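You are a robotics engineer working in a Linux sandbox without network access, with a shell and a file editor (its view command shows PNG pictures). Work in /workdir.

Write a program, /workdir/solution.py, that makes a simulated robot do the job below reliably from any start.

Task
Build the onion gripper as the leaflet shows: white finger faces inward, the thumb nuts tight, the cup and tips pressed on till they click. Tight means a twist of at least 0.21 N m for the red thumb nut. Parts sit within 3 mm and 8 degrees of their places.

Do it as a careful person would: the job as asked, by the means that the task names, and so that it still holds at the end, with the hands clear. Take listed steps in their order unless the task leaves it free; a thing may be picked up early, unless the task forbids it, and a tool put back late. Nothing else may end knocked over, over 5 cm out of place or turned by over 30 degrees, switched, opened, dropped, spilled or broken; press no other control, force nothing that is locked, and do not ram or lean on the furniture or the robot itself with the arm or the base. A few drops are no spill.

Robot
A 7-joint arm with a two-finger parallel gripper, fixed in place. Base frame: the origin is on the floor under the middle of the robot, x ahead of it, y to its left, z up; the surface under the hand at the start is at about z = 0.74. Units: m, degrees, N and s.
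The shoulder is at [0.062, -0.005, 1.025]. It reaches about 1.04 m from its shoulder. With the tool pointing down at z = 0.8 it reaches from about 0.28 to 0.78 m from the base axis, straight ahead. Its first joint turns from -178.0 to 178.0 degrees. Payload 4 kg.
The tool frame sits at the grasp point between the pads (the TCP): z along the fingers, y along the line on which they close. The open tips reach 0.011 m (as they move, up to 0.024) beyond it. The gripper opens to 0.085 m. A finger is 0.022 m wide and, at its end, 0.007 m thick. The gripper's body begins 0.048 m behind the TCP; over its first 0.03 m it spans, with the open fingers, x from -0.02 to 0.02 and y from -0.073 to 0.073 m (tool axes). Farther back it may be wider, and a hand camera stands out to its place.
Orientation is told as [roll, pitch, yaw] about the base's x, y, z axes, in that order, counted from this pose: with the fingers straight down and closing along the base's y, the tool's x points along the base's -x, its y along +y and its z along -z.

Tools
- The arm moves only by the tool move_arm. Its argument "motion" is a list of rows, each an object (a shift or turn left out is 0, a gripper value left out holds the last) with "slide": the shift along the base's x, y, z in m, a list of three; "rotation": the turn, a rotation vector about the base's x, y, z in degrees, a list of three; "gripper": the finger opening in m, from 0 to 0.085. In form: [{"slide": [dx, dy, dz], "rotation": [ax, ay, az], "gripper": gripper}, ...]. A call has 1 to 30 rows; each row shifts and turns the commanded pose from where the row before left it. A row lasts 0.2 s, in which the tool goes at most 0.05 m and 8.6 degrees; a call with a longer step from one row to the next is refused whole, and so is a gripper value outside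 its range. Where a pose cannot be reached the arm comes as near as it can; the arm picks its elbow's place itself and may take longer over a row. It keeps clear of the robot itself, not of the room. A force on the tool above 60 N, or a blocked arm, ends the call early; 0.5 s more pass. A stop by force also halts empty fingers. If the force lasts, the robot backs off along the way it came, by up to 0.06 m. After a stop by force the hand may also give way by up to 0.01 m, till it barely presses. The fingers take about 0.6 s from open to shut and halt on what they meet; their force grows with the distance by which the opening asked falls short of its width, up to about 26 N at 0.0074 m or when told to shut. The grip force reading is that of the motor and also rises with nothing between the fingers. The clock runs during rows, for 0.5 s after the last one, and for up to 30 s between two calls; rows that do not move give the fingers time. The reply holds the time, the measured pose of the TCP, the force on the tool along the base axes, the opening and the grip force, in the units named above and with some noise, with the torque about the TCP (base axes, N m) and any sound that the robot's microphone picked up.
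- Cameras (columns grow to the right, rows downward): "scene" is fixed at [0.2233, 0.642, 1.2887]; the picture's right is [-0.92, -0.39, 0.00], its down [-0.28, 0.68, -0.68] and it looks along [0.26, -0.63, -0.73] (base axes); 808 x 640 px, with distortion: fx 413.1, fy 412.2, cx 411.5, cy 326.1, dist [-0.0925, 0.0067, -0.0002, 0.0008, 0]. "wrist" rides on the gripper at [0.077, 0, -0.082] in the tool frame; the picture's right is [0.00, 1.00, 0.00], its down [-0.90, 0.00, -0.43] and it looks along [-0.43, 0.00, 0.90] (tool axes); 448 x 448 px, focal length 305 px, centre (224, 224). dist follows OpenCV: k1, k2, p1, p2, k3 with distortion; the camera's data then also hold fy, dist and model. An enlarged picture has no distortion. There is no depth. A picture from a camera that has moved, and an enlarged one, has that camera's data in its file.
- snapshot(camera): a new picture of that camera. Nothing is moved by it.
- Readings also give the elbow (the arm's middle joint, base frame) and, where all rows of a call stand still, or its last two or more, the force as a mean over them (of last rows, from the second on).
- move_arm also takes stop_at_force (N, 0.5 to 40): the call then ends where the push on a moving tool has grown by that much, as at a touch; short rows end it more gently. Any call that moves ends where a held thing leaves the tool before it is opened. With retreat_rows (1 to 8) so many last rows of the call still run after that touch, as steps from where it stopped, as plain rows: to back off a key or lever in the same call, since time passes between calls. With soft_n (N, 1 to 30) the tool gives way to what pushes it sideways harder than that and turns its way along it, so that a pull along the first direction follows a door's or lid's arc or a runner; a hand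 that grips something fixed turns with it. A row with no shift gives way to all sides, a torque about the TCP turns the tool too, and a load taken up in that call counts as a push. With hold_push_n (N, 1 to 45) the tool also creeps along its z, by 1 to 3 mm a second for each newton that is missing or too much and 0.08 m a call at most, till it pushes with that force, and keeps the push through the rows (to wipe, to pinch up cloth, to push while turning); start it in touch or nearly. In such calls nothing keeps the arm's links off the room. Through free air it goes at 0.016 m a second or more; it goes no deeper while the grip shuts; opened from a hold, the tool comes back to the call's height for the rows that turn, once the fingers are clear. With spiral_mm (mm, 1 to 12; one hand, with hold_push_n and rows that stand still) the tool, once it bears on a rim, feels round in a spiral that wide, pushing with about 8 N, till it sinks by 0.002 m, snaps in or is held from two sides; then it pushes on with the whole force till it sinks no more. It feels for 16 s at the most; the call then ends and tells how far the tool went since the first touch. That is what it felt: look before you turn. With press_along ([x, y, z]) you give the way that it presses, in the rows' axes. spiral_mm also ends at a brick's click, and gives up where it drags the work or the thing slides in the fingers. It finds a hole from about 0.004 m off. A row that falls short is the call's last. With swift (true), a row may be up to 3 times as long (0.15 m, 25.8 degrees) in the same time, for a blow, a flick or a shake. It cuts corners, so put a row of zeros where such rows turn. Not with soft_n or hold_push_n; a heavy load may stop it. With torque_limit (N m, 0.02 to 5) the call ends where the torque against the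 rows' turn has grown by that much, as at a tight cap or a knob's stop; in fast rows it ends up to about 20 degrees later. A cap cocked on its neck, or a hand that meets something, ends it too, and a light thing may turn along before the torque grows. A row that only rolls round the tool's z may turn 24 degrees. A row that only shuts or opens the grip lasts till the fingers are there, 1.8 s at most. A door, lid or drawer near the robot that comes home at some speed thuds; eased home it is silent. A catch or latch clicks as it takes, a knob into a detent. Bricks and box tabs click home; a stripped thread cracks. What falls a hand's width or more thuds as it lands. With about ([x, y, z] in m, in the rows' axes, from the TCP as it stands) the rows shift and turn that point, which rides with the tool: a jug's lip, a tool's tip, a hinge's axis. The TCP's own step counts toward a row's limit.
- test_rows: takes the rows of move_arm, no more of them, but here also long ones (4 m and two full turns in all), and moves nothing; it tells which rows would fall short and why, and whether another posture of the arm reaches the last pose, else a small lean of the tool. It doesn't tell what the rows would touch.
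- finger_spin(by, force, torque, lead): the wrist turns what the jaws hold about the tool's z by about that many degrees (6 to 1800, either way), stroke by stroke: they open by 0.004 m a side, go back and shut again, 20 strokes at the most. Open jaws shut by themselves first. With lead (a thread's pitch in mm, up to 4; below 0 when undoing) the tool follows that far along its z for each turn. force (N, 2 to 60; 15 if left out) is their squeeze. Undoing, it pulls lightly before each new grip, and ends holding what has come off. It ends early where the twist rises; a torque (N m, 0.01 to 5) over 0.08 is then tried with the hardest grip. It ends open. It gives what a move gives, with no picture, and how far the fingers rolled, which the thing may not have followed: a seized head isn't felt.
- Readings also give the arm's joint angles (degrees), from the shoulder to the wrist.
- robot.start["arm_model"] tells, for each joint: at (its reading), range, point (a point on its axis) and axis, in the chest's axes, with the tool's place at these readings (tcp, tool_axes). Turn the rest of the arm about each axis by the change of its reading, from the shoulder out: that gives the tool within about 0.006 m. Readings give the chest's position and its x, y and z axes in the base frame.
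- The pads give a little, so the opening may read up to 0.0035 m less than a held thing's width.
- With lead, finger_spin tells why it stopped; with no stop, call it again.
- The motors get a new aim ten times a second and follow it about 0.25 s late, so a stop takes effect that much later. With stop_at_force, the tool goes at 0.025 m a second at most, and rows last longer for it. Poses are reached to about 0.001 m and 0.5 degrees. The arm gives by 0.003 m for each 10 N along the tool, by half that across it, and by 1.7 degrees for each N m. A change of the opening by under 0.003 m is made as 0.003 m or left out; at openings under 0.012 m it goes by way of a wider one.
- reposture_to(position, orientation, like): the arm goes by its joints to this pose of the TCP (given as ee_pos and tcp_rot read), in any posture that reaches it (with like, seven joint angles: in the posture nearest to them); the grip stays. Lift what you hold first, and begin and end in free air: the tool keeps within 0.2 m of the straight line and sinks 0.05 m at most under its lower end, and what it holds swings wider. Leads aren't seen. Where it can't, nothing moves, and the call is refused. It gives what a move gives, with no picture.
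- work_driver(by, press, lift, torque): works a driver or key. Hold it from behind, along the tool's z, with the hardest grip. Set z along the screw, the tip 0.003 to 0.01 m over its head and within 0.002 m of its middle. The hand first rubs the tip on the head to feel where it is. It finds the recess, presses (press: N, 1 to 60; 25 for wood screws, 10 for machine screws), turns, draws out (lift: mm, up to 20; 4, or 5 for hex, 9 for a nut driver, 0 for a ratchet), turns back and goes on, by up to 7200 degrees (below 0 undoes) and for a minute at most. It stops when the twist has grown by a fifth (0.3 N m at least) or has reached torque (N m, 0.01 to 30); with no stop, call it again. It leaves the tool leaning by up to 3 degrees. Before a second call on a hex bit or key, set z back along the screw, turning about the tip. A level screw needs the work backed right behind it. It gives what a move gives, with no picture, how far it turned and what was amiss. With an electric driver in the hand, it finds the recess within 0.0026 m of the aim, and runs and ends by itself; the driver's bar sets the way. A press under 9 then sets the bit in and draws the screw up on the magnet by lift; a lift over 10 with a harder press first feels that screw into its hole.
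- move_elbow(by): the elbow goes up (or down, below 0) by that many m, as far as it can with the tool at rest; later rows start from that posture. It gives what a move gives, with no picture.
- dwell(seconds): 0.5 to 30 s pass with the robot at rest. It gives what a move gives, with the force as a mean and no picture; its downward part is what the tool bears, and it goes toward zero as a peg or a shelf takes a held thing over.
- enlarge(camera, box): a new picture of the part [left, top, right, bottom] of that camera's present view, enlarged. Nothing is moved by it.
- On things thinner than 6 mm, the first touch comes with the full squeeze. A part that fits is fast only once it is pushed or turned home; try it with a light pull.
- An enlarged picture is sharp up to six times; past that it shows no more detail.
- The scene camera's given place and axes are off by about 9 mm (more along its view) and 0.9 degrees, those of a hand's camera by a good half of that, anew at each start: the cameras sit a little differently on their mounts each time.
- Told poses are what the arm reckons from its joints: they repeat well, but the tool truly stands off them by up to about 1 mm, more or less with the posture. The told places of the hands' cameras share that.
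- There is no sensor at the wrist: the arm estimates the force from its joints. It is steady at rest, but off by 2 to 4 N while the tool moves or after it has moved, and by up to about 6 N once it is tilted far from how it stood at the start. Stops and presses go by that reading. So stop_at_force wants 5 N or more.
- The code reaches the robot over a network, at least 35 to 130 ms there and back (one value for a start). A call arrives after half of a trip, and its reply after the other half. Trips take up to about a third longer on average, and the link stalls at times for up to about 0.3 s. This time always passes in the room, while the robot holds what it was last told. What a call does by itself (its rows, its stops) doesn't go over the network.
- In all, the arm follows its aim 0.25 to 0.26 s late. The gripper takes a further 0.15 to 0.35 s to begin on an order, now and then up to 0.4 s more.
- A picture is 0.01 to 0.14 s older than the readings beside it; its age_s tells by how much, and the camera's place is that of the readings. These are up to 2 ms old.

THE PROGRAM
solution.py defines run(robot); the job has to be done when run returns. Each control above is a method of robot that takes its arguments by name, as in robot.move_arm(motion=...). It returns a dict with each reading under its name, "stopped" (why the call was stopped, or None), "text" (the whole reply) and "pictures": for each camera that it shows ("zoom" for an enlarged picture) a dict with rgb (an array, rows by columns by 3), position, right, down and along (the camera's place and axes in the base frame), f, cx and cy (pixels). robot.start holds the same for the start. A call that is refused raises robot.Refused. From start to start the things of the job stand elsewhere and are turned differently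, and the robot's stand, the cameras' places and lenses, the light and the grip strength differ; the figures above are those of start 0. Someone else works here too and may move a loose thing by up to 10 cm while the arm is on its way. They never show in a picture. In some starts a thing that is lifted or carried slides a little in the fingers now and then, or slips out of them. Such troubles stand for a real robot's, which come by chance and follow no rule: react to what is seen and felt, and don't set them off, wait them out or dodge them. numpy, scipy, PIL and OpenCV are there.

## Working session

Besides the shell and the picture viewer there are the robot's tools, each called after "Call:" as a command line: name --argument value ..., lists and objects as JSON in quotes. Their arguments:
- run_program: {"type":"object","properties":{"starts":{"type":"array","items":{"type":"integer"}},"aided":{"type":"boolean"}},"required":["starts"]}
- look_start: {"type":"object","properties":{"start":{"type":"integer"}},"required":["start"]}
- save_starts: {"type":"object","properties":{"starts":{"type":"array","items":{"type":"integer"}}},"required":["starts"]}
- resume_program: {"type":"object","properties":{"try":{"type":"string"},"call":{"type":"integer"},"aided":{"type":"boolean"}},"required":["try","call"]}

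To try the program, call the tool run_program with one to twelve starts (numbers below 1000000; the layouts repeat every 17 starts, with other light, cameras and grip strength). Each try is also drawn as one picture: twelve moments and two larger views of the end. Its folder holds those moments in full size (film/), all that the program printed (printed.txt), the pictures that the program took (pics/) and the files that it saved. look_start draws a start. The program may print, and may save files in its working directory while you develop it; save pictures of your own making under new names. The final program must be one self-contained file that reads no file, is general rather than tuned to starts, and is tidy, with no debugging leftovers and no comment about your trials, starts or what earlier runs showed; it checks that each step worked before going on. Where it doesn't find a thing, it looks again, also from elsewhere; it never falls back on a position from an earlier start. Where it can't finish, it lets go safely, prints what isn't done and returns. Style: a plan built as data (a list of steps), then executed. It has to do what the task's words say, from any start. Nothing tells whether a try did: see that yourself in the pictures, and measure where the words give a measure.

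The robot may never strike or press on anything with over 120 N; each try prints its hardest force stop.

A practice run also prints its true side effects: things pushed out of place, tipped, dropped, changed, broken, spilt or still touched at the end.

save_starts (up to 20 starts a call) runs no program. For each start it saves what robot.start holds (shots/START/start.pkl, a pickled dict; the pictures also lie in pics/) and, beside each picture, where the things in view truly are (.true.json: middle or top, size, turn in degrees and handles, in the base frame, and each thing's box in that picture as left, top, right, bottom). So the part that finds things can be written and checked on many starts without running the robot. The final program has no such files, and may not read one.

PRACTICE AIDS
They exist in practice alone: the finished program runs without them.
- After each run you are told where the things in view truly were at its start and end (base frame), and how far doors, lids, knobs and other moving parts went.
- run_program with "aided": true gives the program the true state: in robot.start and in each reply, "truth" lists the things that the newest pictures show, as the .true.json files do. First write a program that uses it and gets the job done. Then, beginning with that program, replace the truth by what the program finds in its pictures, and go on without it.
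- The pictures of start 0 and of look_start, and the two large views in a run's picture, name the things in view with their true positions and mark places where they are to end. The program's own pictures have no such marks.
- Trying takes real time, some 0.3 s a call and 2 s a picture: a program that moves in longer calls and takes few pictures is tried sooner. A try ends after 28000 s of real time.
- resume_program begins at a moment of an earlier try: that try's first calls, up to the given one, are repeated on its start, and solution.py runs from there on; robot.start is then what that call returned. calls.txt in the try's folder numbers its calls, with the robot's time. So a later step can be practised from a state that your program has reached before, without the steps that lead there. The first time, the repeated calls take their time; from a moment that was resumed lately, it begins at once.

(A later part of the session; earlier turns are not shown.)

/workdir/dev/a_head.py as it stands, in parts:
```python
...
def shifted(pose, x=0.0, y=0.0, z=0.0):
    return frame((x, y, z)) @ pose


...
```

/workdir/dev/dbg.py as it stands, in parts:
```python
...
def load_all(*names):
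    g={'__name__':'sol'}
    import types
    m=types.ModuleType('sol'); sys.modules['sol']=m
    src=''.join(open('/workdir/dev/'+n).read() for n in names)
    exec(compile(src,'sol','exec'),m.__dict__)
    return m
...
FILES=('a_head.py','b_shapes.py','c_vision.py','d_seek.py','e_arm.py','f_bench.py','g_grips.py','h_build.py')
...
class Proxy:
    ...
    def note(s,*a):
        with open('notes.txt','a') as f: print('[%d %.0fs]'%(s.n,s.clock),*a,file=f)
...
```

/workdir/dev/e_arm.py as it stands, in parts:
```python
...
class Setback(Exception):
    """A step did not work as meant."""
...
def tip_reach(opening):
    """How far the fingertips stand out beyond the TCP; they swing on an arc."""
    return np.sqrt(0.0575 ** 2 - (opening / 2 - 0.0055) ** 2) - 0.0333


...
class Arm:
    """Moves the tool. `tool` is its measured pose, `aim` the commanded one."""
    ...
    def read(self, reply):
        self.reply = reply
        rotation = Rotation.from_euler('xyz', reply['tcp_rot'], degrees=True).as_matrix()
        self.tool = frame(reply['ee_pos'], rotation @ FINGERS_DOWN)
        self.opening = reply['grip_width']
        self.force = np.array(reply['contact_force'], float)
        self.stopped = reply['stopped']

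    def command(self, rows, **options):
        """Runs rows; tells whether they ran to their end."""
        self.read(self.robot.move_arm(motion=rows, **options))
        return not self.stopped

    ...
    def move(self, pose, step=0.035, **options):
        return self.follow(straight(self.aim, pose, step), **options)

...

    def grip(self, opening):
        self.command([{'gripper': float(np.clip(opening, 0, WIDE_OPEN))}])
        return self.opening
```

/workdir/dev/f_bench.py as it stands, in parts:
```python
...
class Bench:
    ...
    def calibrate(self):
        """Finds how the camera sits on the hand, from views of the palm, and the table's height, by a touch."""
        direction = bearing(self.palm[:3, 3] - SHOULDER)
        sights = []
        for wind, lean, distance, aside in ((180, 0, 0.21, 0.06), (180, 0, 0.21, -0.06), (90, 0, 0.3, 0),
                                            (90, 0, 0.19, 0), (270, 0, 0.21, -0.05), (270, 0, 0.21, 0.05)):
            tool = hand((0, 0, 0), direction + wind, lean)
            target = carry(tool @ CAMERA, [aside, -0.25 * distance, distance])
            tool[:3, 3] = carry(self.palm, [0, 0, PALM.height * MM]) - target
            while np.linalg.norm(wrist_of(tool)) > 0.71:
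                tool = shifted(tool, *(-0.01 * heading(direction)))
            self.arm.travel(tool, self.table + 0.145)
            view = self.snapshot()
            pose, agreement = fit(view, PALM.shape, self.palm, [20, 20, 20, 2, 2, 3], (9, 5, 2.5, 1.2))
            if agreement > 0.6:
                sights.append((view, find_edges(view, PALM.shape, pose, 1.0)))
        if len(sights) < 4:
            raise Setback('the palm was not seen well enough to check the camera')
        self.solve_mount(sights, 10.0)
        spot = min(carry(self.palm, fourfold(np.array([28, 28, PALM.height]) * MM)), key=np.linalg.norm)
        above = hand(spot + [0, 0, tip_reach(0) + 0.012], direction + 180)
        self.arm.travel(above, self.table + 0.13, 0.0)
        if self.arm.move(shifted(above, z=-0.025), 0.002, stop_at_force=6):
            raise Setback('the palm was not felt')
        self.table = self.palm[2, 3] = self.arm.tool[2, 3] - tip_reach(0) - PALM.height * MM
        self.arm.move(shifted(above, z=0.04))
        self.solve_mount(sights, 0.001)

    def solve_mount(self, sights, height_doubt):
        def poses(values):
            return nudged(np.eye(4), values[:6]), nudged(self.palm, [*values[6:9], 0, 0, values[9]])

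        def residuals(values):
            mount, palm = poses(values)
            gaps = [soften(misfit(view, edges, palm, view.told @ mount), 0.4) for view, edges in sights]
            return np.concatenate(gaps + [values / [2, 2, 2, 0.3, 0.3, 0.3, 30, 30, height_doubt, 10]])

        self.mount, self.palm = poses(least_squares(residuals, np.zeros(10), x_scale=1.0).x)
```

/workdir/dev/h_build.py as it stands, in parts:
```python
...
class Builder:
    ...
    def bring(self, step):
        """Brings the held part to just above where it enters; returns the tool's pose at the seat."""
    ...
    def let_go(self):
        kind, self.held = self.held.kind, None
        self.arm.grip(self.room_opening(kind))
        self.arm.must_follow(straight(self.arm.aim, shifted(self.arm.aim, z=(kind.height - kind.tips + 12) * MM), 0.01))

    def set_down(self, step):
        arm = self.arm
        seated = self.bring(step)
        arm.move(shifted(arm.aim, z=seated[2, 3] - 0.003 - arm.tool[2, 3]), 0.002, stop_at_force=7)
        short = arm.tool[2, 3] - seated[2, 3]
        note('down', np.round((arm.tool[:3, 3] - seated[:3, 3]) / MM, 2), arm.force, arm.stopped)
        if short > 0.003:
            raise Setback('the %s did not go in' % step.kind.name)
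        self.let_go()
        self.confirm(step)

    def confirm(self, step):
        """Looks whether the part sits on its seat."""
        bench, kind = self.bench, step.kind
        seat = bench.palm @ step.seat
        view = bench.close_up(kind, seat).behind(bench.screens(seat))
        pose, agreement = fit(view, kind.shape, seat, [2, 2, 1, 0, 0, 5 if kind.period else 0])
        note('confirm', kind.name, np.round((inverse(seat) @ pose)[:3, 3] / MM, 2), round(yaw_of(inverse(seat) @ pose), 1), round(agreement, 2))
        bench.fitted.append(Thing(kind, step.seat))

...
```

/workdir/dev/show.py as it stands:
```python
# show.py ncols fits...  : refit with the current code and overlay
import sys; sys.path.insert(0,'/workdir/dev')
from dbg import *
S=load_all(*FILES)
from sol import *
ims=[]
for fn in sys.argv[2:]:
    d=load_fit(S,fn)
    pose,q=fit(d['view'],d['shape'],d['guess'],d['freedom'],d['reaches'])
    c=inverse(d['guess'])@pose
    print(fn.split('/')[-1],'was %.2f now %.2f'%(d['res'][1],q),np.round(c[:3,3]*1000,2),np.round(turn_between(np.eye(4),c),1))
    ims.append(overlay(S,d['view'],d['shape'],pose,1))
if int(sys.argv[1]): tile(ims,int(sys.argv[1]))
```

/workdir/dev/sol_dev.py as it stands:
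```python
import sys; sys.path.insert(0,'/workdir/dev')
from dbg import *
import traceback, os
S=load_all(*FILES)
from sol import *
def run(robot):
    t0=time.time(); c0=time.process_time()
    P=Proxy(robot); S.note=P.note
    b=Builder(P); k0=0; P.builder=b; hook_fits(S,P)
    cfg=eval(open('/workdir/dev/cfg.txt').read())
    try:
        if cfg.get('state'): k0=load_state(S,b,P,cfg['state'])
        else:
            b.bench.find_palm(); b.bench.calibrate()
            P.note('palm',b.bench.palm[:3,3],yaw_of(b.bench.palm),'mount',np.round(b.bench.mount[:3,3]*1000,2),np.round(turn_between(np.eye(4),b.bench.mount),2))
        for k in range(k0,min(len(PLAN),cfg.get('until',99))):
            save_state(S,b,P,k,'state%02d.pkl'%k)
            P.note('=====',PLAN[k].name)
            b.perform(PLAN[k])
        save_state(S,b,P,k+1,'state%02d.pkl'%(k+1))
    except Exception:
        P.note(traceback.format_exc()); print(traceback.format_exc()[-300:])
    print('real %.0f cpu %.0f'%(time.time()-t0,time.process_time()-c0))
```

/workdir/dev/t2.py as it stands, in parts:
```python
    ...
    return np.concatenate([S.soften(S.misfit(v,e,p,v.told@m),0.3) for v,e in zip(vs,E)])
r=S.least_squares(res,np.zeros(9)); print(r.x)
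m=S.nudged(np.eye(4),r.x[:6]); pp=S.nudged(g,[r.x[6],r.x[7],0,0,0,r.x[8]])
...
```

Call:
run_program --starts '[13,3]'

```text
start 13: the program ran to its end; ended at 30 s after 17 calls; force stops 0; side effects: none; picture: runs/009_start13/film.png
truly, at the start (base frame, m): gripper palm middle [0.473, 0.261, 0.774], turned -165.0 degrees; bellows finger middle [0.302, 0.524, 0.791], turned 126.0 degrees; bellows finger middle [0.215, 0.545, 0.791], turned 45.0 degrees; bellows finger middle [0.346, 0.486, 0.791], turned -47.0 degrees; bellows finger middle [0.389, 0.441, 0.791], turned -47.0 degrees; spacer sleeve middle [0.551, 0.111, 0.751], turned -45.0 degrees; spacer sleeve middle [0.595, 0.067, 0.751], turned -45.0 degrees; spacer sleeve middle [0.639, 0.023, 0.751], turned -45.0 degrees; spacer sleeve middle [0.681, -0.046, 0.751], turned -133.0 degrees; suction stem middle [0.239, 0.496, 0.775], turned -47.0 degrees; clamp plate middle [0.705, 0.133, 0.761], turned -45.0 degrees; red thumb nut middle [0.511, 0.069, 0.752], turned -45.0 degrees; finger tip middle [0.266, 0.457, 0.756], turned 67.0 degrees; red thumb nut middle [0.554, 0.026, 0.752], turned -45.0 degrees; finger tip middle [0.19, 0.483, 0.756], turned -37.0 degrees; red thumb nut middle [0.598, -0.018, 0.752], turned -45.0 degrees
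truly, at the end (base frame, m): gripper palm middle [0.473, 0.261, 0.774], turned -165.0 degrees; bellows finger middle [0.302, 0.524, 0.791], turned 126.0 degrees; bellows finger middle [0.215, 0.545, 0.791], turned 45.0 degrees; bellows finger middle [0.346, 0.486, 0.791], turned -47.0 degrees; bellows finger middle [0.389, 0.441, 0.791], turned -47.0 degrees; spacer sleeve middle [0.551, 0.111, 0.751], turned -45.0 degrees; spacer sleeve middle [0.595, 0.067, 0.751], turned -45.0 degrees; spacer sleeve middle [0.639, 0.023, 0.751], turned -45.0 degrees; spacer sleeve middle [0.681, -0.046, 0.751], turned -133.0 degrees; suction stem middle [0.239, 0.496, 0.775], turned -47.0 degrees; clamp plate middle [0.705, 0.133, 0.761], turned -45.0 degrees; red thumb nut middle [0.511, 0.069, 0.752], turned -45.0 degrees; finger tip middle [0.266, 0.457, 0.756], turned 67.0 degrees; red thumb nut middle [0.554, 0.026, 0.752], turned -45.0 degrees; finger tip middle [0.19, 0.483, 0.756], turned -37.0 degrees; red thumb nut middle [0.598, -0.018, 0.752], turned -45.0 degrees
Traceback (most recent call last):
  File "solution.py", line 14, in run
    b.bench.find_palm(); b.bench.calibrate()
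                         ~~~~~~~~~~~~~~~~~^^
  File "sol", line 785, in calibrate
sol.Setback: the palm was not felt

real 20 cpu 5

start 3: the program ran to its end; ended at 96 s after 73 calls; force stops 0; side effects: grip sleeve1 is still touched; picture: runs/009_start3/film.png
truly, at the start (base frame, m): gripper palm middle [0.568, 0.239, 0.774], turned 148.0 degrees; bellows finger middle [0.385, 0.573, 0.791], turned 52.0 degrees; bellows finger middle [0.467, 0.519, 0.791], turned -134.0 degrees; bellows finger middle [0.488, 0.474, 0.791], turned -46.0 degrees; bellows finger middle [0.532, 0.43, 0.791], turned -46.0 degrees; spacer sleeve middle [0.693, 0.111, 0.751], turned -45.0 degrees; spacer sleeve middle [0.737, 0.067, 0.751], turned -45.0 degrees; spacer sleeve middle [0.792, 0.029, 0.751], turned 38.0 degrees; spacer sleeve middle [0.824, -0.021, 0.751], turned -45.0 degrees; suction stem middle [0.447, 0.613, 0.771], turned -22.0 degrees; clamp plate middle [0.846, 0.133, 0.761], turned -45.0 degrees; red thumb nut middle [0.652, 0.07, 0.752], turned -45.0 degrees; finger tip middle [0.302, 0.466, 0.756], turned -46.0 degrees; red thumb nut middle [0.696, 0.026, 0.752], turned -45.0 degrees; finger tip middle [0.373, 0.419, 0.756], turned 78.0 degrees; red thumb nut middle [0.74, -0.018, 0.752], turned -45.0 degrees
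truly, at the end (base frame, m): gripper palm middle [0.568, 0.239, 0.774], turned 148.0 degrees; bellows finger middle [0.385, 0.573, 0.791], turned 52.0 degrees; bellows finger middle [0.467, 0.519, 0.791], turned -134.0 degrees; bellows finger middle [0.488, 0.474, 0.791], turned -46.0 degrees; bellows finger middle [0.532, 0.43, 0.791], turned -46.0 degrees; spacer sleeve middle [0.693, 0.111, 0.751], turned -45.0 degrees; spacer sleeve middle [0.648, 0.258, 0.802], turned -18.0 degrees; spacer sleeve middle [0.792, 0.029, 0.751], turned 38.0 degrees; spacer sleeve middle [0.824, -0.021, 0.751], turned -45.0 degrees; suction stem middle [0.568, 0.239, 0.795], turned -54.0 degrees; clamp plate middle [0.846, 0.133, 0.761], turned -45.0 degrees; red thumb nut middle [0.652, 0.07, 0.752], turned -45.0 degrees; finger tip middle [0.302, 0.466, 0.756], turned -46.0 degrees; red thumb nut middle [0.696, 0.026, 0.752], turned -45.0 degrees; finger tip middle [0.373, 0.419, 0.756], turned 78.0 degrees; red thumb nut middle [0.74, -0.018, 0.752], turned -45.0 degrees
Traceback (most recent call last):
  File "solution.py", line 19, in run
    b.perform(PLAN[k])
    ~~~~~~~~~^^^^^^^^^
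  File "sol", line 1038, in perform
  File "sol", line 1023, in set_down
sol.Setback: the sleeve did not go in

real 66 cpu 14
```

```bash
cd /workdir; cut -c1-150 runs/009_start3/notes.txt | grep -v '^  [ F]'; python dev/show.py 0 runs/009_start13/fits/*; python dev/show.py 3 $(ls runs/009_start3/fits/*.pkl | tail -3)
```

```text
[18 32s] palm [0.56853288 0.2387801  0.74026365] -32.20259685529009 mount [-0.54  4.89 -0.51] [-0.31  0.4   0.24]
[18 32s] STATE state00.pkl call 18
[18 32s] ===== stem
[22 37s] looked for stem [0.44  0.594] [('tip', [0.302, 0.465]), ('tip', [0.373, 0.418]), ('cup', [0.451, 0.41]), ('finger', [0.386, 0.573]), ('finger
[25 40s] watch A stem [448.2 613.6 744.1] 0.0 single [-0.3 -0.5 -2.4] 0.91
[28 44s] watch B stem [447.9 613.1 741.1] 0.0 single [0.2 0.2 0.5] 0.98
[30 47s] watch C stem [447.8 613.1 741. ] 0.0 single [0.  0.3 0.5] 0.97
[35 52s] gripped stem 0.0156 23.2 lean 8.0
[36 52s] held stem [-0.12  0.72  0.    0.    0.    0.  ] 0.94 0.0156
[36 52s]     free [-0.43  0.63  0.59 -0.14  0.1   0.  ] 0.96
[39 57s] palm [ 0.23 -0.16  0.11] 0.03 0.99
[42 60s] held stem [ 0.39 -0.48  0.    0.    0.    0.  ] 0.89 0.0156
[42 60s]     free [ 0.06 -0.44  0.94  0.04 -0.12 -0.  ] 0.88
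[43 60s] palm [-0.16  0.07  0.15] -0.01 0.99
[44 61s] settled [-0.16 -0.31 15.01] [ 0.04  0.27 -0.09]
[45 64s] down [-0.16 -0.01  1.41] [-0.3  0.5  3.4] stopped in row 10: the force on the tool changed by as much as was asked; the commanded pose now li
[48 67s] confirm stem [0.04 0.19 0.9 ] 0.0 0.98
[48 67s] STATE state01.pkl call 48
[48 67s] ===== sleeve 1
[52 72s] looked for sleeve [0.791 0.009] [('nut', [0.651, 0.07]), ('nut', [0.696, 0.025]), ('nut', [0.784, -0.063]), ('nut', [0.74, -0.019]), ('plate'
[55 76s] watch A sleeve [736.9  66.1 744.3] 0.0 single [0.6 0.  1.9] 0.95
[58 80s] watch B sleeve [736.8  66.1 744. ] 0.0 single [0.8 0.  1.2] 0.97
[60 82s] watch C sleeve [737.   66.  744.5] 0.0 single [ 0.3 -0.2  0.5] 1.0
[63 85s] gripped sleeve 0.016 22.8 lean 0.1
[64 85s] held sleeve [0.5  0.03 0.   0.   0.   0.  ] 0.99 0.016
[64 85s]     free [-0.31  0.01  1.14 -0.03  0.05 -0.  ] 0.99
[67 90s] palm [-0.47  0.27  0.27] -0.02 0.99
[70 92s] held sleeve [0.17 0.24 0.   0.   0.   0.  ] 0.99 0.016
[70 92s]     free [-0.78  0.21  1.47 -0.05 -0.52  0.  ] 0.91
[71 92s] palm [ 0.06 -0.35 -0.13] 0.03 0.83
[72 93s] settled [ 0.06  0.13 34.81] [ 0.04  0.14 -0.12]
[73 96s] down [-0.04 -0.07 18.21] [ 1.1 -1.2  0.8] stopped in row 13: the force on the tool changed by as much as was asked; the commanded pose now li
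[73 96s] Traceback (most recent call last):
sol.Setback: the sleeve did not go in

0003_001_find_palm_PALM.pkl was 0.99 now 0.99 [-2.03 -0.53  3.7 ] [ 0.2 -0.2  0.1]
0005_002_calibrate_PALM.pkl was 0.99 now 0.99 [ 1.35 -0.18  0.15] [ 0.4 -0.4 -0.1]
0007_003_calibrate_PALM.pkl was 0.99 now 0.99 [1.57 0.38 1.01] [ 0.4 -0.3 -0.2]
0009_004_calibrate_PALM.pkl was 0.99 now 0.99 [ 0.27 -1.12  0.1 ] [-0.2 -0.5 -0.1]
0011_005_calibrate_PALM.pkl was 0.99 now 0.99 [-0.5  -1.08  0.56] [-0.2 -0.5 -0.2]
0013_006_calibrate_PALM.pkl was 0.99 now 0.99 [0.28 1.24 0.81] [ 0.2  0.2 -0.1]
0015_007_calibrate_PALM.pkl was 0.99 now 0.99 [ 0.29  1.15 -0.15] [ 0.1  0.4 -0.1]
0070_024_check_held_SLEEVE.pkl was 0.99 now 0.98 [0.17 0.24 0.  ] [0. 0. 0.]
0070_025_check_held_SLEEVE.pkl was 0.91 now 0.91 [-0.78  0.21  1.45] [-0.1 -0.5  0. ]
0071_026_track_palm_PALM.pkl was 0.83 now 0.83 [ 0.24 -0.27 -0.13] [0. 0. 0.]
```

View /workdir/pics/a.png

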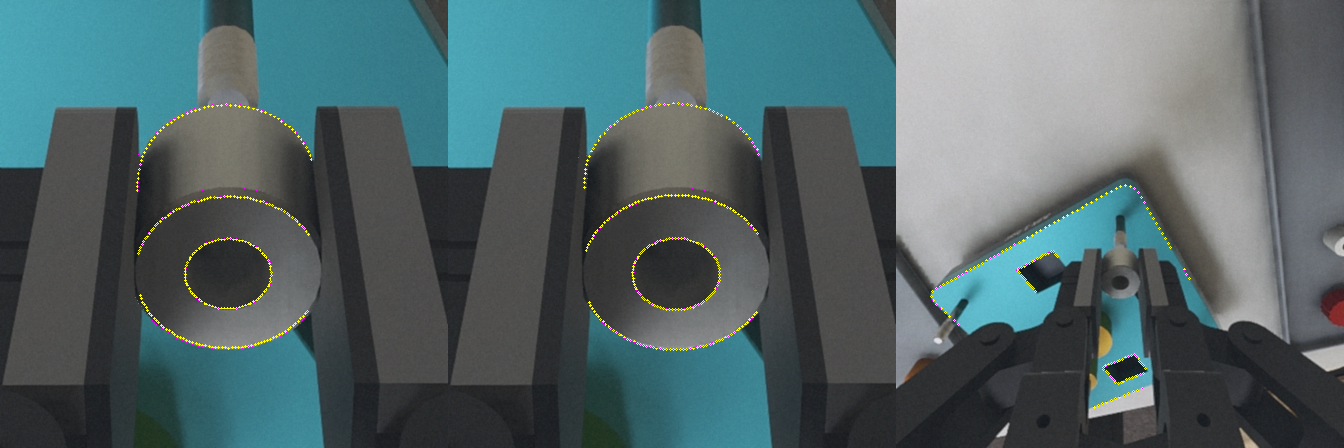

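```bash
cd /workdir; tail -5 runs/009_start13/calls.txt; cat > solution.py <<'E'
import sys; sys.path.insert(0,'/workdir/dev')
from dbg import *
S=load_all(*FILES)
from sol import *
def run(robot):
    arm=Arm(robot); print(robot.start['text'][:900])
    if arm.opening<0.01: 
        r=robot.dwell(seconds=0.5); print(r['text']); return
    arm.command([{}]*3,hold_push_n=8,spiral_mm=2); print(arm.reply['text'])
    print(list(arm.reply))
E
```

```text
13 20.6 s snapshot
14 22.4 s move_arm
15 22.5 s snapshot
16 26.7 s move_arm
17 29.9 s move_arm
```

Call:
resume_program --try "009_start3" --call 73

```text
start 3: the program ran to its end; ended at 115 s after 1 calls; force stops 0; side effects: grip sleeve1 is still touched; picture: runs/010_start3/film.png
truly, at the start (base frame, m): gripper palm middle [0.568, 0.239, 0.774], turned 148.0 degrees; bellows finger middle [0.385, 0.573, 0.791], turned 52.0 degrees; bellows finger middle [0.467, 0.519, 0.791], turned -134.0 degrees; bellows finger middle [0.488, 0.474, 0.791], turned -46.0 degrees; bellows finger middle [0.532, 0.43, 0.791], turned -46.0 degrees; spacer sleeve middle [0.693, 0.111, 0.751], turned -45.0 degrees; spacer sleeve middle [0.737, 0.067, 0.751], turned -45.0 degrees; spacer sleeve middle [0.792, 0.029, 0.751], turned 38.0 degrees; spacer sleeve middle [0.824, -0.021, 0.751], turned -45.0 degrees; suction stem middle [0.447, 0.613, 0.771], turned -22.0 degrees; clamp plate middle [0.846, 0.133, 0.761], turned -45.0 degrees; red thumb nut middle [0.652, 0.07, 0.752], turned -45.0 degrees; finger tip middle [0.302, 0.466, 0.756], turned -46.0 degrees; red thumb nut middle [0.696, 0.026, 0.752], turned -45.0 degrees; finger tip middle [0.373, 0.419, 0.756], turned 78.0 degrees; red thumb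 nut middle [0.74, -0.018, 0.752], turned -45.0 degrees
truly, at the end (base frame, m): gripper palm middle [0.568, 0.239, 0.774], turned 148.0 degrees; bellows finger middle [0.385, 0.573, 0.791], turned 52.0 degrees; bellows finger middle [0.467, 0.519, 0.791], turned -134.0 degrees; bellows finger middle [0.488, 0.474, 0.791], turned -46.0 degrees; bellows finger middle [0.532, 0.43, 0.791], turned -46.0 degrees; spacer sleeve middle [0.693, 0.111, 0.751], turned -45.0 degrees; spacer sleeve middle [0.648, 0.258, 0.783], turned -19.0 degrees; spacer sleeve middle [0.792, 0.029, 0.751], turned 38.0 degrees; spacer sleeve middle [0.824, -0.021, 0.751], turned -45.0 degrees; suction stem middle [0.568, 0.239, 0.795], turned -54.0 degrees; clamp plate middle [0.846, 0.133, 0.761], turned -45.0 degrees; red thumb nut middle [0.652, 0.07, 0.752], turned -45.0 degrees; finger tip middle [0.302, 0.466, 0.756], turned -46.0 degrees; red thumb nut middle [0.696, 0.026, 0.752], turned -45.0 degrees; finger tip middle [0.373, 0.419, 0.756], turned 78.0 degrees; red thumb nut middle [0.74, -0.018, 0.752], turned -45.0 degrees
clock: 96.3
ee_pos: [0.6484, 0.2573, 0.8226]
tcp_rot: [0.0, -0.2, -152.3]
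contact_force: [1.1, -1.2, 0.8]
moment: [0.07, 0.08, 0.01]
grip_width: 0.016
finger_force: 23.4
joint angles: [22.2, 57.2, -3.3, 55.6, 2.9, 67.5, 2.6]
elbow: [0.3891, 0.128, 1.2529]
joints allow a turn about the tool's z of: [200.0, -190.0]
chest position: [0.0001, -0.0001, 1.0249]
chest axes: [[1.0, 0.0, 0.0], [0.0, 1.0, 0.0], [0.0, 0.0, 1.0]]
stopped in row 13: the force on the tool changed by as much as was asked; the commanded pose now lies on the row's line, as far along as the tool got
clock: 114.7
ee_pos: [0.6488, 0.2575, 0.803]
tcp_rot: [-0.1, 0.0, -153.1]
contact_force: [-4.7, -1.7, 10.9]
mean force: [-2.15, -1.41, 9.59]
moment: [0.01, 0.15, 0.08]
grip_width: 0.016
finger_force: 23.1
joint angles: [22.1, 58.5, -3.1, 56.6, 2.8, 65.0, 1.9]
elbow: [0.3939, 0.13, 1.245]
joints allow a turn about the tool's z of: [200.0, -190.0]
the tool went since the first touch: [0.0003, 0.0002, -0.0003]
chest position: [-0.0002, -0.0002, 1.0249]
chest axes: [[1.0, 0.0, 0.0003], [0.0, 1.0, 0.0001], [-0.0003, -0.0001, 1.0]]
['stopped', 'text', 'clock', 'ee_pos', 'tcp_rot', 'contact_force', 'mean force', 'moment', 'grip_width', 'finger_force', 'joint angles', 'elbow', "joints allow a turn about the tool's z of", 'the tool went since the first touch', 'chest position', 'chest axes', 'pictures']
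```

Call:
resume_program --try "009_start13" --call 17

```text
start 13: the program ran to its end; ended at 31 s after 1 calls; force stops 0; side effects: none; picture: runs/011_start13/film.png
truly, at the start (base frame, m): gripper palm middle [0.473, 0.261, 0.774], turned -165.0 degrees; bellows finger middle [0.302, 0.524, 0.791], turned 126.0 degrees; bellows finger middle [0.215, 0.545, 0.791], turned 45.0 degrees; bellows finger middle [0.346, 0.486, 0.791], turned -47.0 degrees; bellows finger middle [0.389, 0.441, 0.791], turned -47.0 degrees; spacer sleeve middle [0.551, 0.111, 0.751], turned -45.0 degrees; spacer sleeve middle [0.595, 0.067, 0.751], turned -45.0 degrees; spacer sleeve middle [0.639, 0.023, 0.751], turned -45.0 degrees; spacer sleeve middle [0.681, -0.046, 0.751], turned -133.0 degrees; suction stem middle [0.239, 0.496, 0.775], turned -47.0 degrees; clamp plate middle [0.705, 0.133, 0.761], turned -45.0 degrees; red thumb nut middle [0.511, 0.069, 0.752], turned -45.0 degrees; finger tip middle [0.266, 0.457, 0.756], turned 67.0 degrees; red thumb nut middle [0.554, 0.026, 0.752], turned -45.0 degrees; finger tip middle [0.19, 0.483, 0.756], turned -37.0 degrees; red thumb nut middle [0.598, -0.018, 0.752], turned -45.0 degrees
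truly, at the end (base frame, m): gripper palm middle [0.473, 0.261, 0.774], turned -165.0 degrees; bellows finger middle [0.302, 0.524, 0.791], turned 126.0 degrees; bellows finger middle [0.215, 0.545, 0.791], turned 45.0 degrees; bellows finger middle [0.346, 0.486, 0.791], turned -47.0 degrees; bellows finger middle [0.389, 0.441, 0.791], turned -47.0 degrees; spacer sleeve middle [0.551, 0.111, 0.751], turned -45.0 degrees; spacer sleeve middle [0.595, 0.067, 0.751], turned -45.0 degrees; spacer sleeve middle [0.639, 0.023, 0.751], turned -45.0 degrees; spacer sleeve middle [0.681, -0.046, 0.751], turned -133.0 degrees; suction stem middle [0.239, 0.496, 0.775], turned -47.0 degrees; clamp plate middle [0.705, 0.133, 0.761], turned -45.0 degrees; red thumb nut middle [0.511, 0.069, 0.752], turned -45.0 degrees; finger tip middle [0.266, 0.457, 0.756], turned 67.0 degrees; red thumb nut middle [0.554, 0.026, 0.752], turned -45.0 degrees; finger tip middle [0.19, 0.483, 0.756], turned -37.0 degrees; red thumb nut middle [0.598, -0.018, 0.752], turned -45.0 degrees
clock: 29.9
ee_pos: [0.4524, 0.2254, 0.8013]
tcp_rot: [0.0, 0.1, -147.7]
contact_force: [-0.3, 0.1, 3.5]
moment: [-0.03, -0.1, -0.02]
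grip_width: 0.0
finger_force: 24.1
joint angles: [33.5, 37.7, 5.5, 104.2, -5.4, 38.3, 7.5]
elbow: [0.2779, 0.1381, 1.3571]
joints allow a turn about the tool's z of: [230.0, -230.0]
chest position: [-0.0001, -0.0001, 1.0246]
chest axes: [[1.0, 0.0, 0.0], [0.0, 1.0, 0.0], [0.0, 0.0, 1.0]]
clock: 31.0
ee_pos: [0.4525, 0.2255, 0.8014]
tcp_rot: [0.0, 0.1, -147.7]
contact_force: [-0.2, 0.2, 3.5]
mean force: [-0.29, 0.22, 3.55]
moment: [-0.04, -0.08, -0.02]
grip_width: 0.0
finger_force: 24.2
joint angles: [33.5, 37.7, 5.5, 104.2, -5.4, 38.3, 7.5]
elbow: [0.2781, 0.1378, 1.3581]
chest position: [-0.0001, -0.0001, 1.0246]
chest axes: [[1.0, 0.0, 0.0], [0.0, 1.0, 0.0], [0.0, 0.0, 1.0]]
```

```bash
cd /workdir; cp dev/sol_dev.py solution.py; python - <<'E'
p='/workdir/dev/f_bench.py'; s=open(p).read()
s=s.replace("self.solve_mount(sights, 10.0)","self.solve_mount(sights)").replace("self.solve_mount(sights, 0.001)","self.solve_mount(sights)").replace("def solve_mount(self, sights, height_doubt):","def solve_mount(self, sights):")
s=s.replace("[*values[6:9], 0, 0, values[9]]","[*values[6:8], 0, 0, 0, values[8]]").replace("30, 30, height_doubt, 10]","30, 30, 10]").replace("np.zeros(10)","np.zeros(9)")
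s=s.replace("tip_reach(0) + 0.012]","tip_reach(0) + 0.016]").replace("shifted(above, z=-0.025), 0.002, stop_at_force=6","shifted(above, z=-0.04), 0.002, stop_at_force=7")
open(p,'w').write(s)
p='/workdir/dev/h_build.py'; s=open(p).read()
old=s[s.index("    def set_down("):s.index("    def confirm(")]
s=s.replace(old,'''    def set_down(self, step):
        arm = self.arm
        seated = self.bring(step)
        arm.move(shifted(arm.aim, z=seated[2, 3] - 0.003 - arm.tool[2, 3]), 0.002, stop_at_force=7)
        note('down', np.round((arm.tool[:3, 3] - seated[:3, 3]) / MM, 2), arm.force, bool(arm.stopped))
        for _ in range(2):
            if arm.tool[2, 3] - seated[2, 3] < 0.003:
                break
            arm.feel_in(8, 2)
            note('felt', np.round((arm.tool[:3, 3] - seated[:3, 3]) / MM, 2), arm.force, arm.stopped, arm.reply.get('the tool went since the first touch'))
        if arm.tool[2, 3] - seated[2, 3] > 0.003:
            raise Setback('the %s did not go in' % step.kind.name)
        self.let_go()
        self.confirm(step)

''')
open(p,'w').write(s)
p='/workdir/dev/e_arm.py'; s=open(p).read()
s=s.replace("    def grip(self",'''    def feel_in(self, push, width):
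        """Presses down and feels round in a spiral (mm) for the way in."""
        self.command([{}] * 3, hold_push_n=push, spiral_mm=width, press_along=[0, 0, -1])
        self.aim = self.tool.copy()

    def grip(self''')
open(p,'w').write(s)
E
```

```text
(no output)
```

Call:
run_program --starts '[13,3]'

```text
start 13: the program ran to its end; ended at 336 s after 261 calls; force stops 0; side effects: none; picture: runs/012_start13/film.png
truly, at the start (base frame, m): gripper palm middle [0.473, 0.261, 0.774], turned -165.0 degrees; bellows finger middle [0.302, 0.524, 0.791], turned 126.0 degrees; bellows finger middle [0.215, 0.545, 0.791], turned 45.0 degrees; bellows finger middle [0.346, 0.486, 0.791], turned -47.0 degrees; bellows finger middle [0.389, 0.441, 0.791], turned -47.0 degrees; spacer sleeve middle [0.551, 0.111, 0.751], turned -45.0 degrees; spacer sleeve middle [0.595, 0.067, 0.751], turned -45.0 degrees; spacer sleeve middle [0.639, 0.023, 0.751], turned -45.0 degrees; spacer sleeve middle [0.681, -0.046, 0.751], turned -133.0 degrees; suction stem middle [0.239, 0.496, 0.775], turned -47.0 degrees; clamp plate middle [0.705, 0.133, 0.761], turned -45.0 degrees; red thumb nut middle [0.511, 0.069, 0.752], turned -45.0 degrees; finger tip middle [0.266, 0.457, 0.756], turned 67.0 degrees; red thumb nut middle [0.554, 0.026, 0.752], turned -45.0 degrees; finger tip middle [0.19, 0.483, 0.756], turned -37.0 degrees; red thumb nut middle [0.598, -0.018, 0.752], turned -45.0 degrees
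truly, at the end (base frame, m): gripper palm middle [0.473, 0.261, 0.774], turned -165.0 degrees; bellows finger middle [0.425, 0.248, 0.811], turned 105.0 degrees; bellows finger middle [0.461, 0.309, 0.811], turned 15.0 degrees; bellows finger middle [0.522, 0.274, 0.811], turned -75.0 degrees; bellows finger middle [0.486, 0.213, 0.811], turned -165.0 degrees; spacer sleeve middle [0.544, 0.22, 0.783], turned -50.0 degrees; spacer sleeve middle [0.431, 0.19, 0.783], turned -17.0 degrees; spacer sleeve middle [0.515, 0.332, 0.783], turned -15.0 degrees; spacer sleeve middle [0.402, 0.303, 0.783], turned -87.0 degrees; suction stem middle [0.473, 0.261, 0.795], turned -167.0 degrees; clamp plate middle [0.705, 0.133, 0.761], turned -45.0 degrees; red thumb nut middle [0.511, 0.069, 0.752], turned -45.0 degrees; finger tip middle [0.266, 0.457, 0.756], turned 67.0 degrees; red thumb nut middle [0.554, 0.026, 0.752], turned -45.0 degrees; finger tip middle [0.19, 0.483, 0.756], turned -37.0 degrees; red thumb nut middle [0.598, -0.018, 0.752], turned -45.0 degrees
real 204 cpu 32

start 3: the program ran to its end; ended at 290 s after 227 calls; force stops 0; side effects: none; picture: runs/012_start3/film.png
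truly, at the start (base frame, m): gripper palm middle [0.568, 0.239, 0.774], turned 148.0 degrees; bellows finger middle [0.385, 0.573, 0.791], turned 52.0 degrees; bellows finger middle [0.467, 0.519, 0.791], turned -134.0 degrees; bellows finger middle [0.488, 0.474, 0.791], turned -46.0 degrees; bellows finger middle [0.532, 0.43, 0.791], turned -46.0 degrees; spacer sleeve middle [0.693, 0.111, 0.751], turned -45.0 degrees; spacer sleeve middle [0.737, 0.067, 0.751], turned -45.0 degrees; spacer sleeve middle [0.792, 0.029, 0.751], turned 38.0 degrees; spacer sleeve middle [0.824, -0.021, 0.751], turned -45.0 degrees; suction stem middle [0.447, 0.613, 0.771], turned -22.0 degrees; clamp plate middle [0.846, 0.133, 0.761], turned -45.0 degrees; red thumb nut middle [0.652, 0.07, 0.752], turned -45.0 degrees; finger tip middle [0.302, 0.466, 0.756], turned -46.0 degrees; red thumb nut middle [0.696, 0.026, 0.752], turned -45.0 degrees; finger tip middle [0.373, 0.419, 0.756], turned 78.0 degrees; red thumb nut middle [0.74, -0.018, 0.752], turned -45.0 degrees
truly, at the end (base frame, m): gripper palm middle [0.568, 0.239, 0.774], turned 148.0 degrees; bellows finger middle [0.299, 0.546, 0.756], turned 40.0 degrees; bellows finger middle [0.61, 0.213, 0.811], turned -122.0 degrees; bellows finger middle [0.594, 0.282, 0.811], turned -32.0 degrees; bellows finger middle [0.532, 0.43, 0.791], turned -46.0 degrees; spacer sleeve middle [0.647, 0.258, 0.783], turned -40.0 degrees; spacer sleeve middle [0.55, 0.319, 0.783], turned -17.0 degrees; spacer sleeve middle [0.489, 0.221, 0.783], turned 50.0 degrees; spacer sleeve middle [0.587, 0.159, 0.783], turned -33.0 degrees; suction stem middle [0.568, 0.24, 0.795], turned -54.0 degrees; clamp plate middle [0.846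, 0.133, 0.761], turned -45.0 degrees; red thumb nut middle [0.652, 0.07, 0.752], turned -45.0 degrees; red thumb nut middle [0.696, 0.026, 0.752], turned -45.0 degrees; finger tip middle [0.373, 0.419, 0.756], turned 78.0 degrees; red thumb nut middle [0.74, -0.018, 0.752], turned -45.0 degrees; finger tip middle [0.388, 0.377, 0.756], turned -46.0 degrees
 File "sol", line 1047, in perform
  File "sol", line 1023, in set_down
  File "sol", line 1001, in bring
  File "sol", line 612, in travel
  File "sol", line 570, in must_follow
sol.Setback: the arm stopped: stopped in row 4: the held thing left the tool; the commanded pose is now the measured one

real 169 cpu 28
```

```bash
cd /workdir; cut -c1-110 runs/012_start13/notes.txt | grep -E '=====|down|felt|confirm|held|free|gripped' | sed 's/  */ /g'; echo; cut -c1-110 runs/012_start3/notes.txt | grep -E '=====|down|felt|confirm|gripped'| sed 's/  */ /g'; tail -32 runs/012_start3/notes.txt | head -10 | cut -c1-120; tail -6 runs/012_start3/calls.txt; ls runs/012_start3/film
```

```text
[18 29s] ===== stem
[32 49s] gripped stem 0.0156 29.9 lean 0.1
[33 49s] held stem [ 0.01 -0.02 0. 0. 0. 0. ] 0.96 0.0156
[33 49s] free [-0.18 0.1 0.58 0.21 -0.25 -0. ] 0.97
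[39 58s] held stem [0.74 0.34 0. 0. 0. 0. ] 0.96 0.0156
[39 58s] free [ 0.5 0.36 0.71 0.07 -0.31 0. ] 0.97
[43 62s] down [0.65 0.01 1.6 ] [-0.2 -2.9 1.2] True
[46 65s] confirm stem [-0.16 -0.16 0.54] 0.0 0.98
[46 65s] ===== sleeve 1
[63 83s] gripped sleeve 0.0161 29.9 lean 0.1
[64 83s] held sleeve [0.49 0.35 0. 0. 0. 0. ] 0.98 0.0161
[64 83s] free [ 0.19 0.33 0.37 -0. 0.04 -0. ] 0.99
[70 90s] held sleeve [-0.2 -0.25 0. 0. 0. 0. ] 0.96 0.0161
[70 90s] free [-0.59 -0.24 0.61 0.04 -0.61 0. ] 0.89
[73 96s] down [ 0.25 0.16 -0.2 ] [-0.7 0.4 2.5] True
[76 98s] confirm sleeve [1.07 0.47 0.53] 0.0 0.88
[76 98s] ===== sleeve 2
[87 111s] gripped sleeve 0.0161 29.8 lean 0.0
[88 111s] held sleeve [0.57 0.7 0. 0. 0. 0. ] 0.97 0.0161
[88 111s] free [-0.06 0.62 0.74 -0.35 0.09 0. ] 0.97
[94 119s] held sleeve [-0.38 -0.65 0. 0. 0. 0. ] 0.89 0.0161
[94 119s] free [-0.97 -0.66 0.88 -0.09 -0.73 0. ] 0.88
[97 123s] down [ 0.15 0.4 20.06] [ 0.3 -0.3 0.9] True
[98 141s] felt [0.35 1.1 0.26] [-2.9 -3.2 10.7] None [0.0002, 0.0004, -0.0001]
[101 144s] confirm sleeve [0.63 0.69 0.41] 0.0 0.91
[101 144s] ===== sleeve 3
[112 156s] gripped sleeve 0.0161 30.0 lean 0.1
[113 156s] held sleeve [0.45 0.72 0. 0. 0. 0. ] 0.99 0.0161
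[113 156s] free [ 0.18 0.66 0.3 -0.13 0.1 0. ] 0.99
[119 163s] held sleeve [ 0.26 -0.57 0. 0. 0. 0. ] 0.98 0.0161
[119 163s] free [-0.08 -0.53 0.42 0.05 0.01 0. ] 0.96
[122 166s] down [ 0.06 0.24 19.83] [-0.6 -0.1 2.6] True
[123 185s] felt [-0.54 0.64 0.13] [-0.9 -5.3 11.3] None [-0.0004, 0.0005, 0.0]
[126 188s] confirm sleeve [0. 0.73 0.16] 0.0 0.78
[126 188s] ===== sleeve 4
[139 200s] gripped sleeve 0.0151 29.6 lean 0.1
[140 200s] held sleeve [0.69 0.13 0. 0. 0. 0. ] 0.99 0.0151
[140 200s] free [-0.02 0.11 0.86 -0.01 0.07 -0. ] 0.99
[146 205s] held sleeve [0.75 0.09 0. 0. 0. 0. ] 0.98 0.0151
[146 205s] free [-0.21 0.07 1.2 -0.02 -0.06 -0. ] 0.95
[152 213s] down [-0. 0.03 -0.39] [-2.9 -0.1 7.4] False
[155 216s] confirm sleeve [0.91 0.17 0.09] 0.0 0.9
[155 216s] ===== finger 1
[168 231s] gripped finger 0.0203 29.3 lean 0.1
[169 231s] held finger [ 0.1 0.32 0. -0. 0. -0.07] 0.92 0.0203
[169 231s] free [ 0.16 0.37 -0.24 0.44 -0.07 -0.06] 0.99
[175 238s] held finger [ 0.65 -0.39 0. 0. -0. -0.08] 0.85 0.0203
[175 238s] free [ 0.67 -0.22 0.17 0.52 -0.09 -0.06] 0.99
[178 242s] down [0.13 0.39 0.07] [-1.5 -1.8 6.5] False
[181 246s] confirm finger [-0.13 -0.57 -0.67] 0.2 0.91
[181 246s] ===== finger 2
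[192 260s] gripped finger 0.0161 30.0 lean 0.1
[193 260s] held finger [-0.18 -0.25 0. 0. 0. -0.14] 0.87 0.0161
[193 260s] free [-0.23 -0.28 -0.54 -0.05 -0.69 -0.14] 0.9
[199 267s] held finger [ 0.69 0.04 0. -0. 0. 0.34] 0.77 0.0161
[199 267s] free [-0.34 0.11 -3. 0.1 -0.54 0.11] 0.95
[202 271s] down [-0.41 -0.15 -0.15] [-0.4 -0.4 2.4] True
[205 274s] confirm finger [-0.29 0.01 -0.49] 0.1 0.91
[205 274s] ===== finger 3
[220 290s] gripped finger 0.0203 29.3 lean 0.1
[221 290s] held finger [-0.26 -0.2 0. -0. -0. 0.2 ] 0.85 0.0203
[221 290s] free [-0.35 -0.27 -0.18 -0.5 0.19 0.24] 0.96
[227 297s] held finger [-0.28 -2.03 0. 0. -0. 0.21] 0.47 0.02
[227 297s] free [ 0.09 -0.35 -4.46 -0.49 -0.01 0.04] 0.97
[233 303s] down [-0.63 0.13 -0.22] [ 0.3 -2.6 3. ] True
[236 306s] confirm finger [ 0.34 0.55 -0.24] -0.2 0.81
[236 306s] ===== finger 4
[248 321s] gripped finger 0.0161 30.0 lean 0.0
[249 321s] held finger [ 0.2 0.02 0. 0. 0. -0.22] 0.84 0.0161
[249 321s] free [ 0.31 0.18 -0.74 0.38 0.67 -0.19] 0.97
[255 329s] held finger [0.78 0.37 0. 0. 0. 0.13] 0.89 0.0161
[255 329s] free [ 0.91 0.49 -0.8 0.25 0.63 0.15] 0.97
[258 333s] down [-0.06 0.22 2.24] [ 2. -0.3 3. ] True
[261 336s] confirm finger [ 0.28 -0.15 -0.31] -0.1 0.85

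[18 30s] ===== stem
[34 52s] gripped stem 0.0156 23.1 lean 8.2
[44 64s] down [0.27 0.06 1.26] [-0.2 0.4 3.3] True
[47 67s] confirm stem [-0.26 0.65 1.13] -0.0 0.98
[47 67s] ===== sleeve 1
[61 83s] gripped sleeve 0.0151 22.7 lean 0.1
[75 96s] down [ 0.15 0.28 19.13] [-0.1 0. 0.9] True
[76 115s] felt [-0.05 0.58 0.13] [ 0.5 -2.1 9.9] None [-0.0003, 0.0004, -0.0003]
[79 118s] confirm sleeve [-0.24 0.53 0.67] -0.0 0.85
[79 118s] ===== sleeve 2
[90 130s] gripped sleeve 0.016 22.5 lean 0.2
[100 142s] down [0.6 0.28 0.62] [-1.4 -0.6 7. ] False
[103 145s] confirm sleeve [0.33 0.7 0.39] -0.0 0.89
[103 145s] ===== sleeve 3
[116 160s] gripped sleeve 0.0148 23.1 lean 7.8
[128 175s] down [0.26 0.32 0.08] [0.2 0.3 2.9] True
[131 178s] confirm sleeve [0.48 0.69 0.9 ] -0.0 0.78
[131 178s] ===== sleeve 4
[142 190s] gripped sleeve 0.016 22.9 lean 16.1
[152 203s] down [0.67 0.16 0.37] [2.9 0.1 3.5] True
[155 206s] confirm sleeve [0.6 0.6 1.17] -0.0 0.79
[155 206s] ===== finger 1
[172 228s] gripped finger 0.0204 22.7 lean 0.3
[186 243s] down [0.12 0.1 0.19] [-0.4 -1.1 6.9] False
[189 246s] confirm finger [-0.06 -0.53 -0.03] 0.1 0.98
[189 246s] ===== finger 2
[200 260s] gripped finger 0.0204 23.0 lean 0.1
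[210 271s] down [ 0.43 0.09 -0.28] [-1.2 -1. 7.5] False
[213 274s] confirm finger [-0.1 -0.56 0.01] 0.1 0.9
[213 274s] ===== finger 3
[224 288s] gripped finger 0.016 22.5 lean 0.3
 File "sol", line 1023, in set_down
[193 250s] watch A finger [489.5 473.6 744.3] -46.0 single [0.  0.  0.3] 1.0
[196 254s] watch B finger [489.6 473.9 745.1] -45.9 single [0.  0.2 0.2] 1.0
[198 257s] watch C finger [489.6 474.  745.3] -45.8 single [-0.1  0.1  0.2] 0.94
[200 260s] gripped finger 0.0204 23.0 lean 0.1
[201 260s] held finger [ 0.05  0.19  0.    0.   -0.   -0.24] 0.87 0.0204
[201 260s]     free [-0.08  0.09 -0.77  0.67  0.24 -0.29] 0.99
[204 264s] palm [ 0.21 -0.45 -0.18] -0.0 0.98
[207 267s] held finger [ 0.75  0.17  0.    0.   -0.   -0.34] 0.85 0.0204
[207 267s]     free [ 0.59 -0.16 -1.38  1.16  0.16 -0.26] 0.84
[208 267s] palm [ 0.08 -0.04  0.05] 0.19 0.88
222 285.4 s enlarge
223 286.4 s move_arm
224 287.6 s move_arm
225 287.7 s enlarge
226 288.9 s move_arm
227 290.4 s move_arm
00_0s.png
01_13s.png
02_30s.png
03_54s.png
04_67s.png
05_87s.png
06_121s.png
07_144s.png
08_170s.png
09_216s.png
10_254s.png
11_290s.png
```

```bash
cd /workdir; python - <<'E'
from PIL import Image
a=Image.open('runs/012_start3/film/11_290s.png'); print(a.size)
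b=Image.open('runs/012_start3/film.png'); print(b.size)
E
ls runs/012_start3/pics | tail -4; grep -A12 'finger 3' runs/012_start3/notes.txt | cut -c1-140
```

```text
(640, 400)
(1280, 1000)
253_zoom.json
253_zoom.png
256_zoom.json
256_zoom.png
[213 274s] ===== finger 3
[217 278s] watch A finger [386.4 573.  744.4] 52.1 single [ 0. -0. -0.] 0.99
[220 282s] watch B finger [386.4 573.2 745. ] 52.3 single [-0.1  0.2  0.3] 0.99
[222 285s] watch C finger [386.5 573.3 745.3] 52.2 single [0.1 0.1 0.2] 0.97
[224 288s] gripped finger 0.016 22.5 lean 0.3
[225 288s] held finger [ 0.24 -0.13  0.   -0.   -0.   -0.1 ] 0.92 0.016
[225 288s]     free [ 0.22  0.03 -0.45  0.33 -0.38 -0.12] 0.96
[227 290s] Traceback (most recent call last):
  File "solution.py", line 19, in run
    b.perform(PLAN[k])
    ~~~~~~~~~^^^^^^^^^
  File "sol", line 1047, in perform
  File "sol", line 1023, in set_down
```

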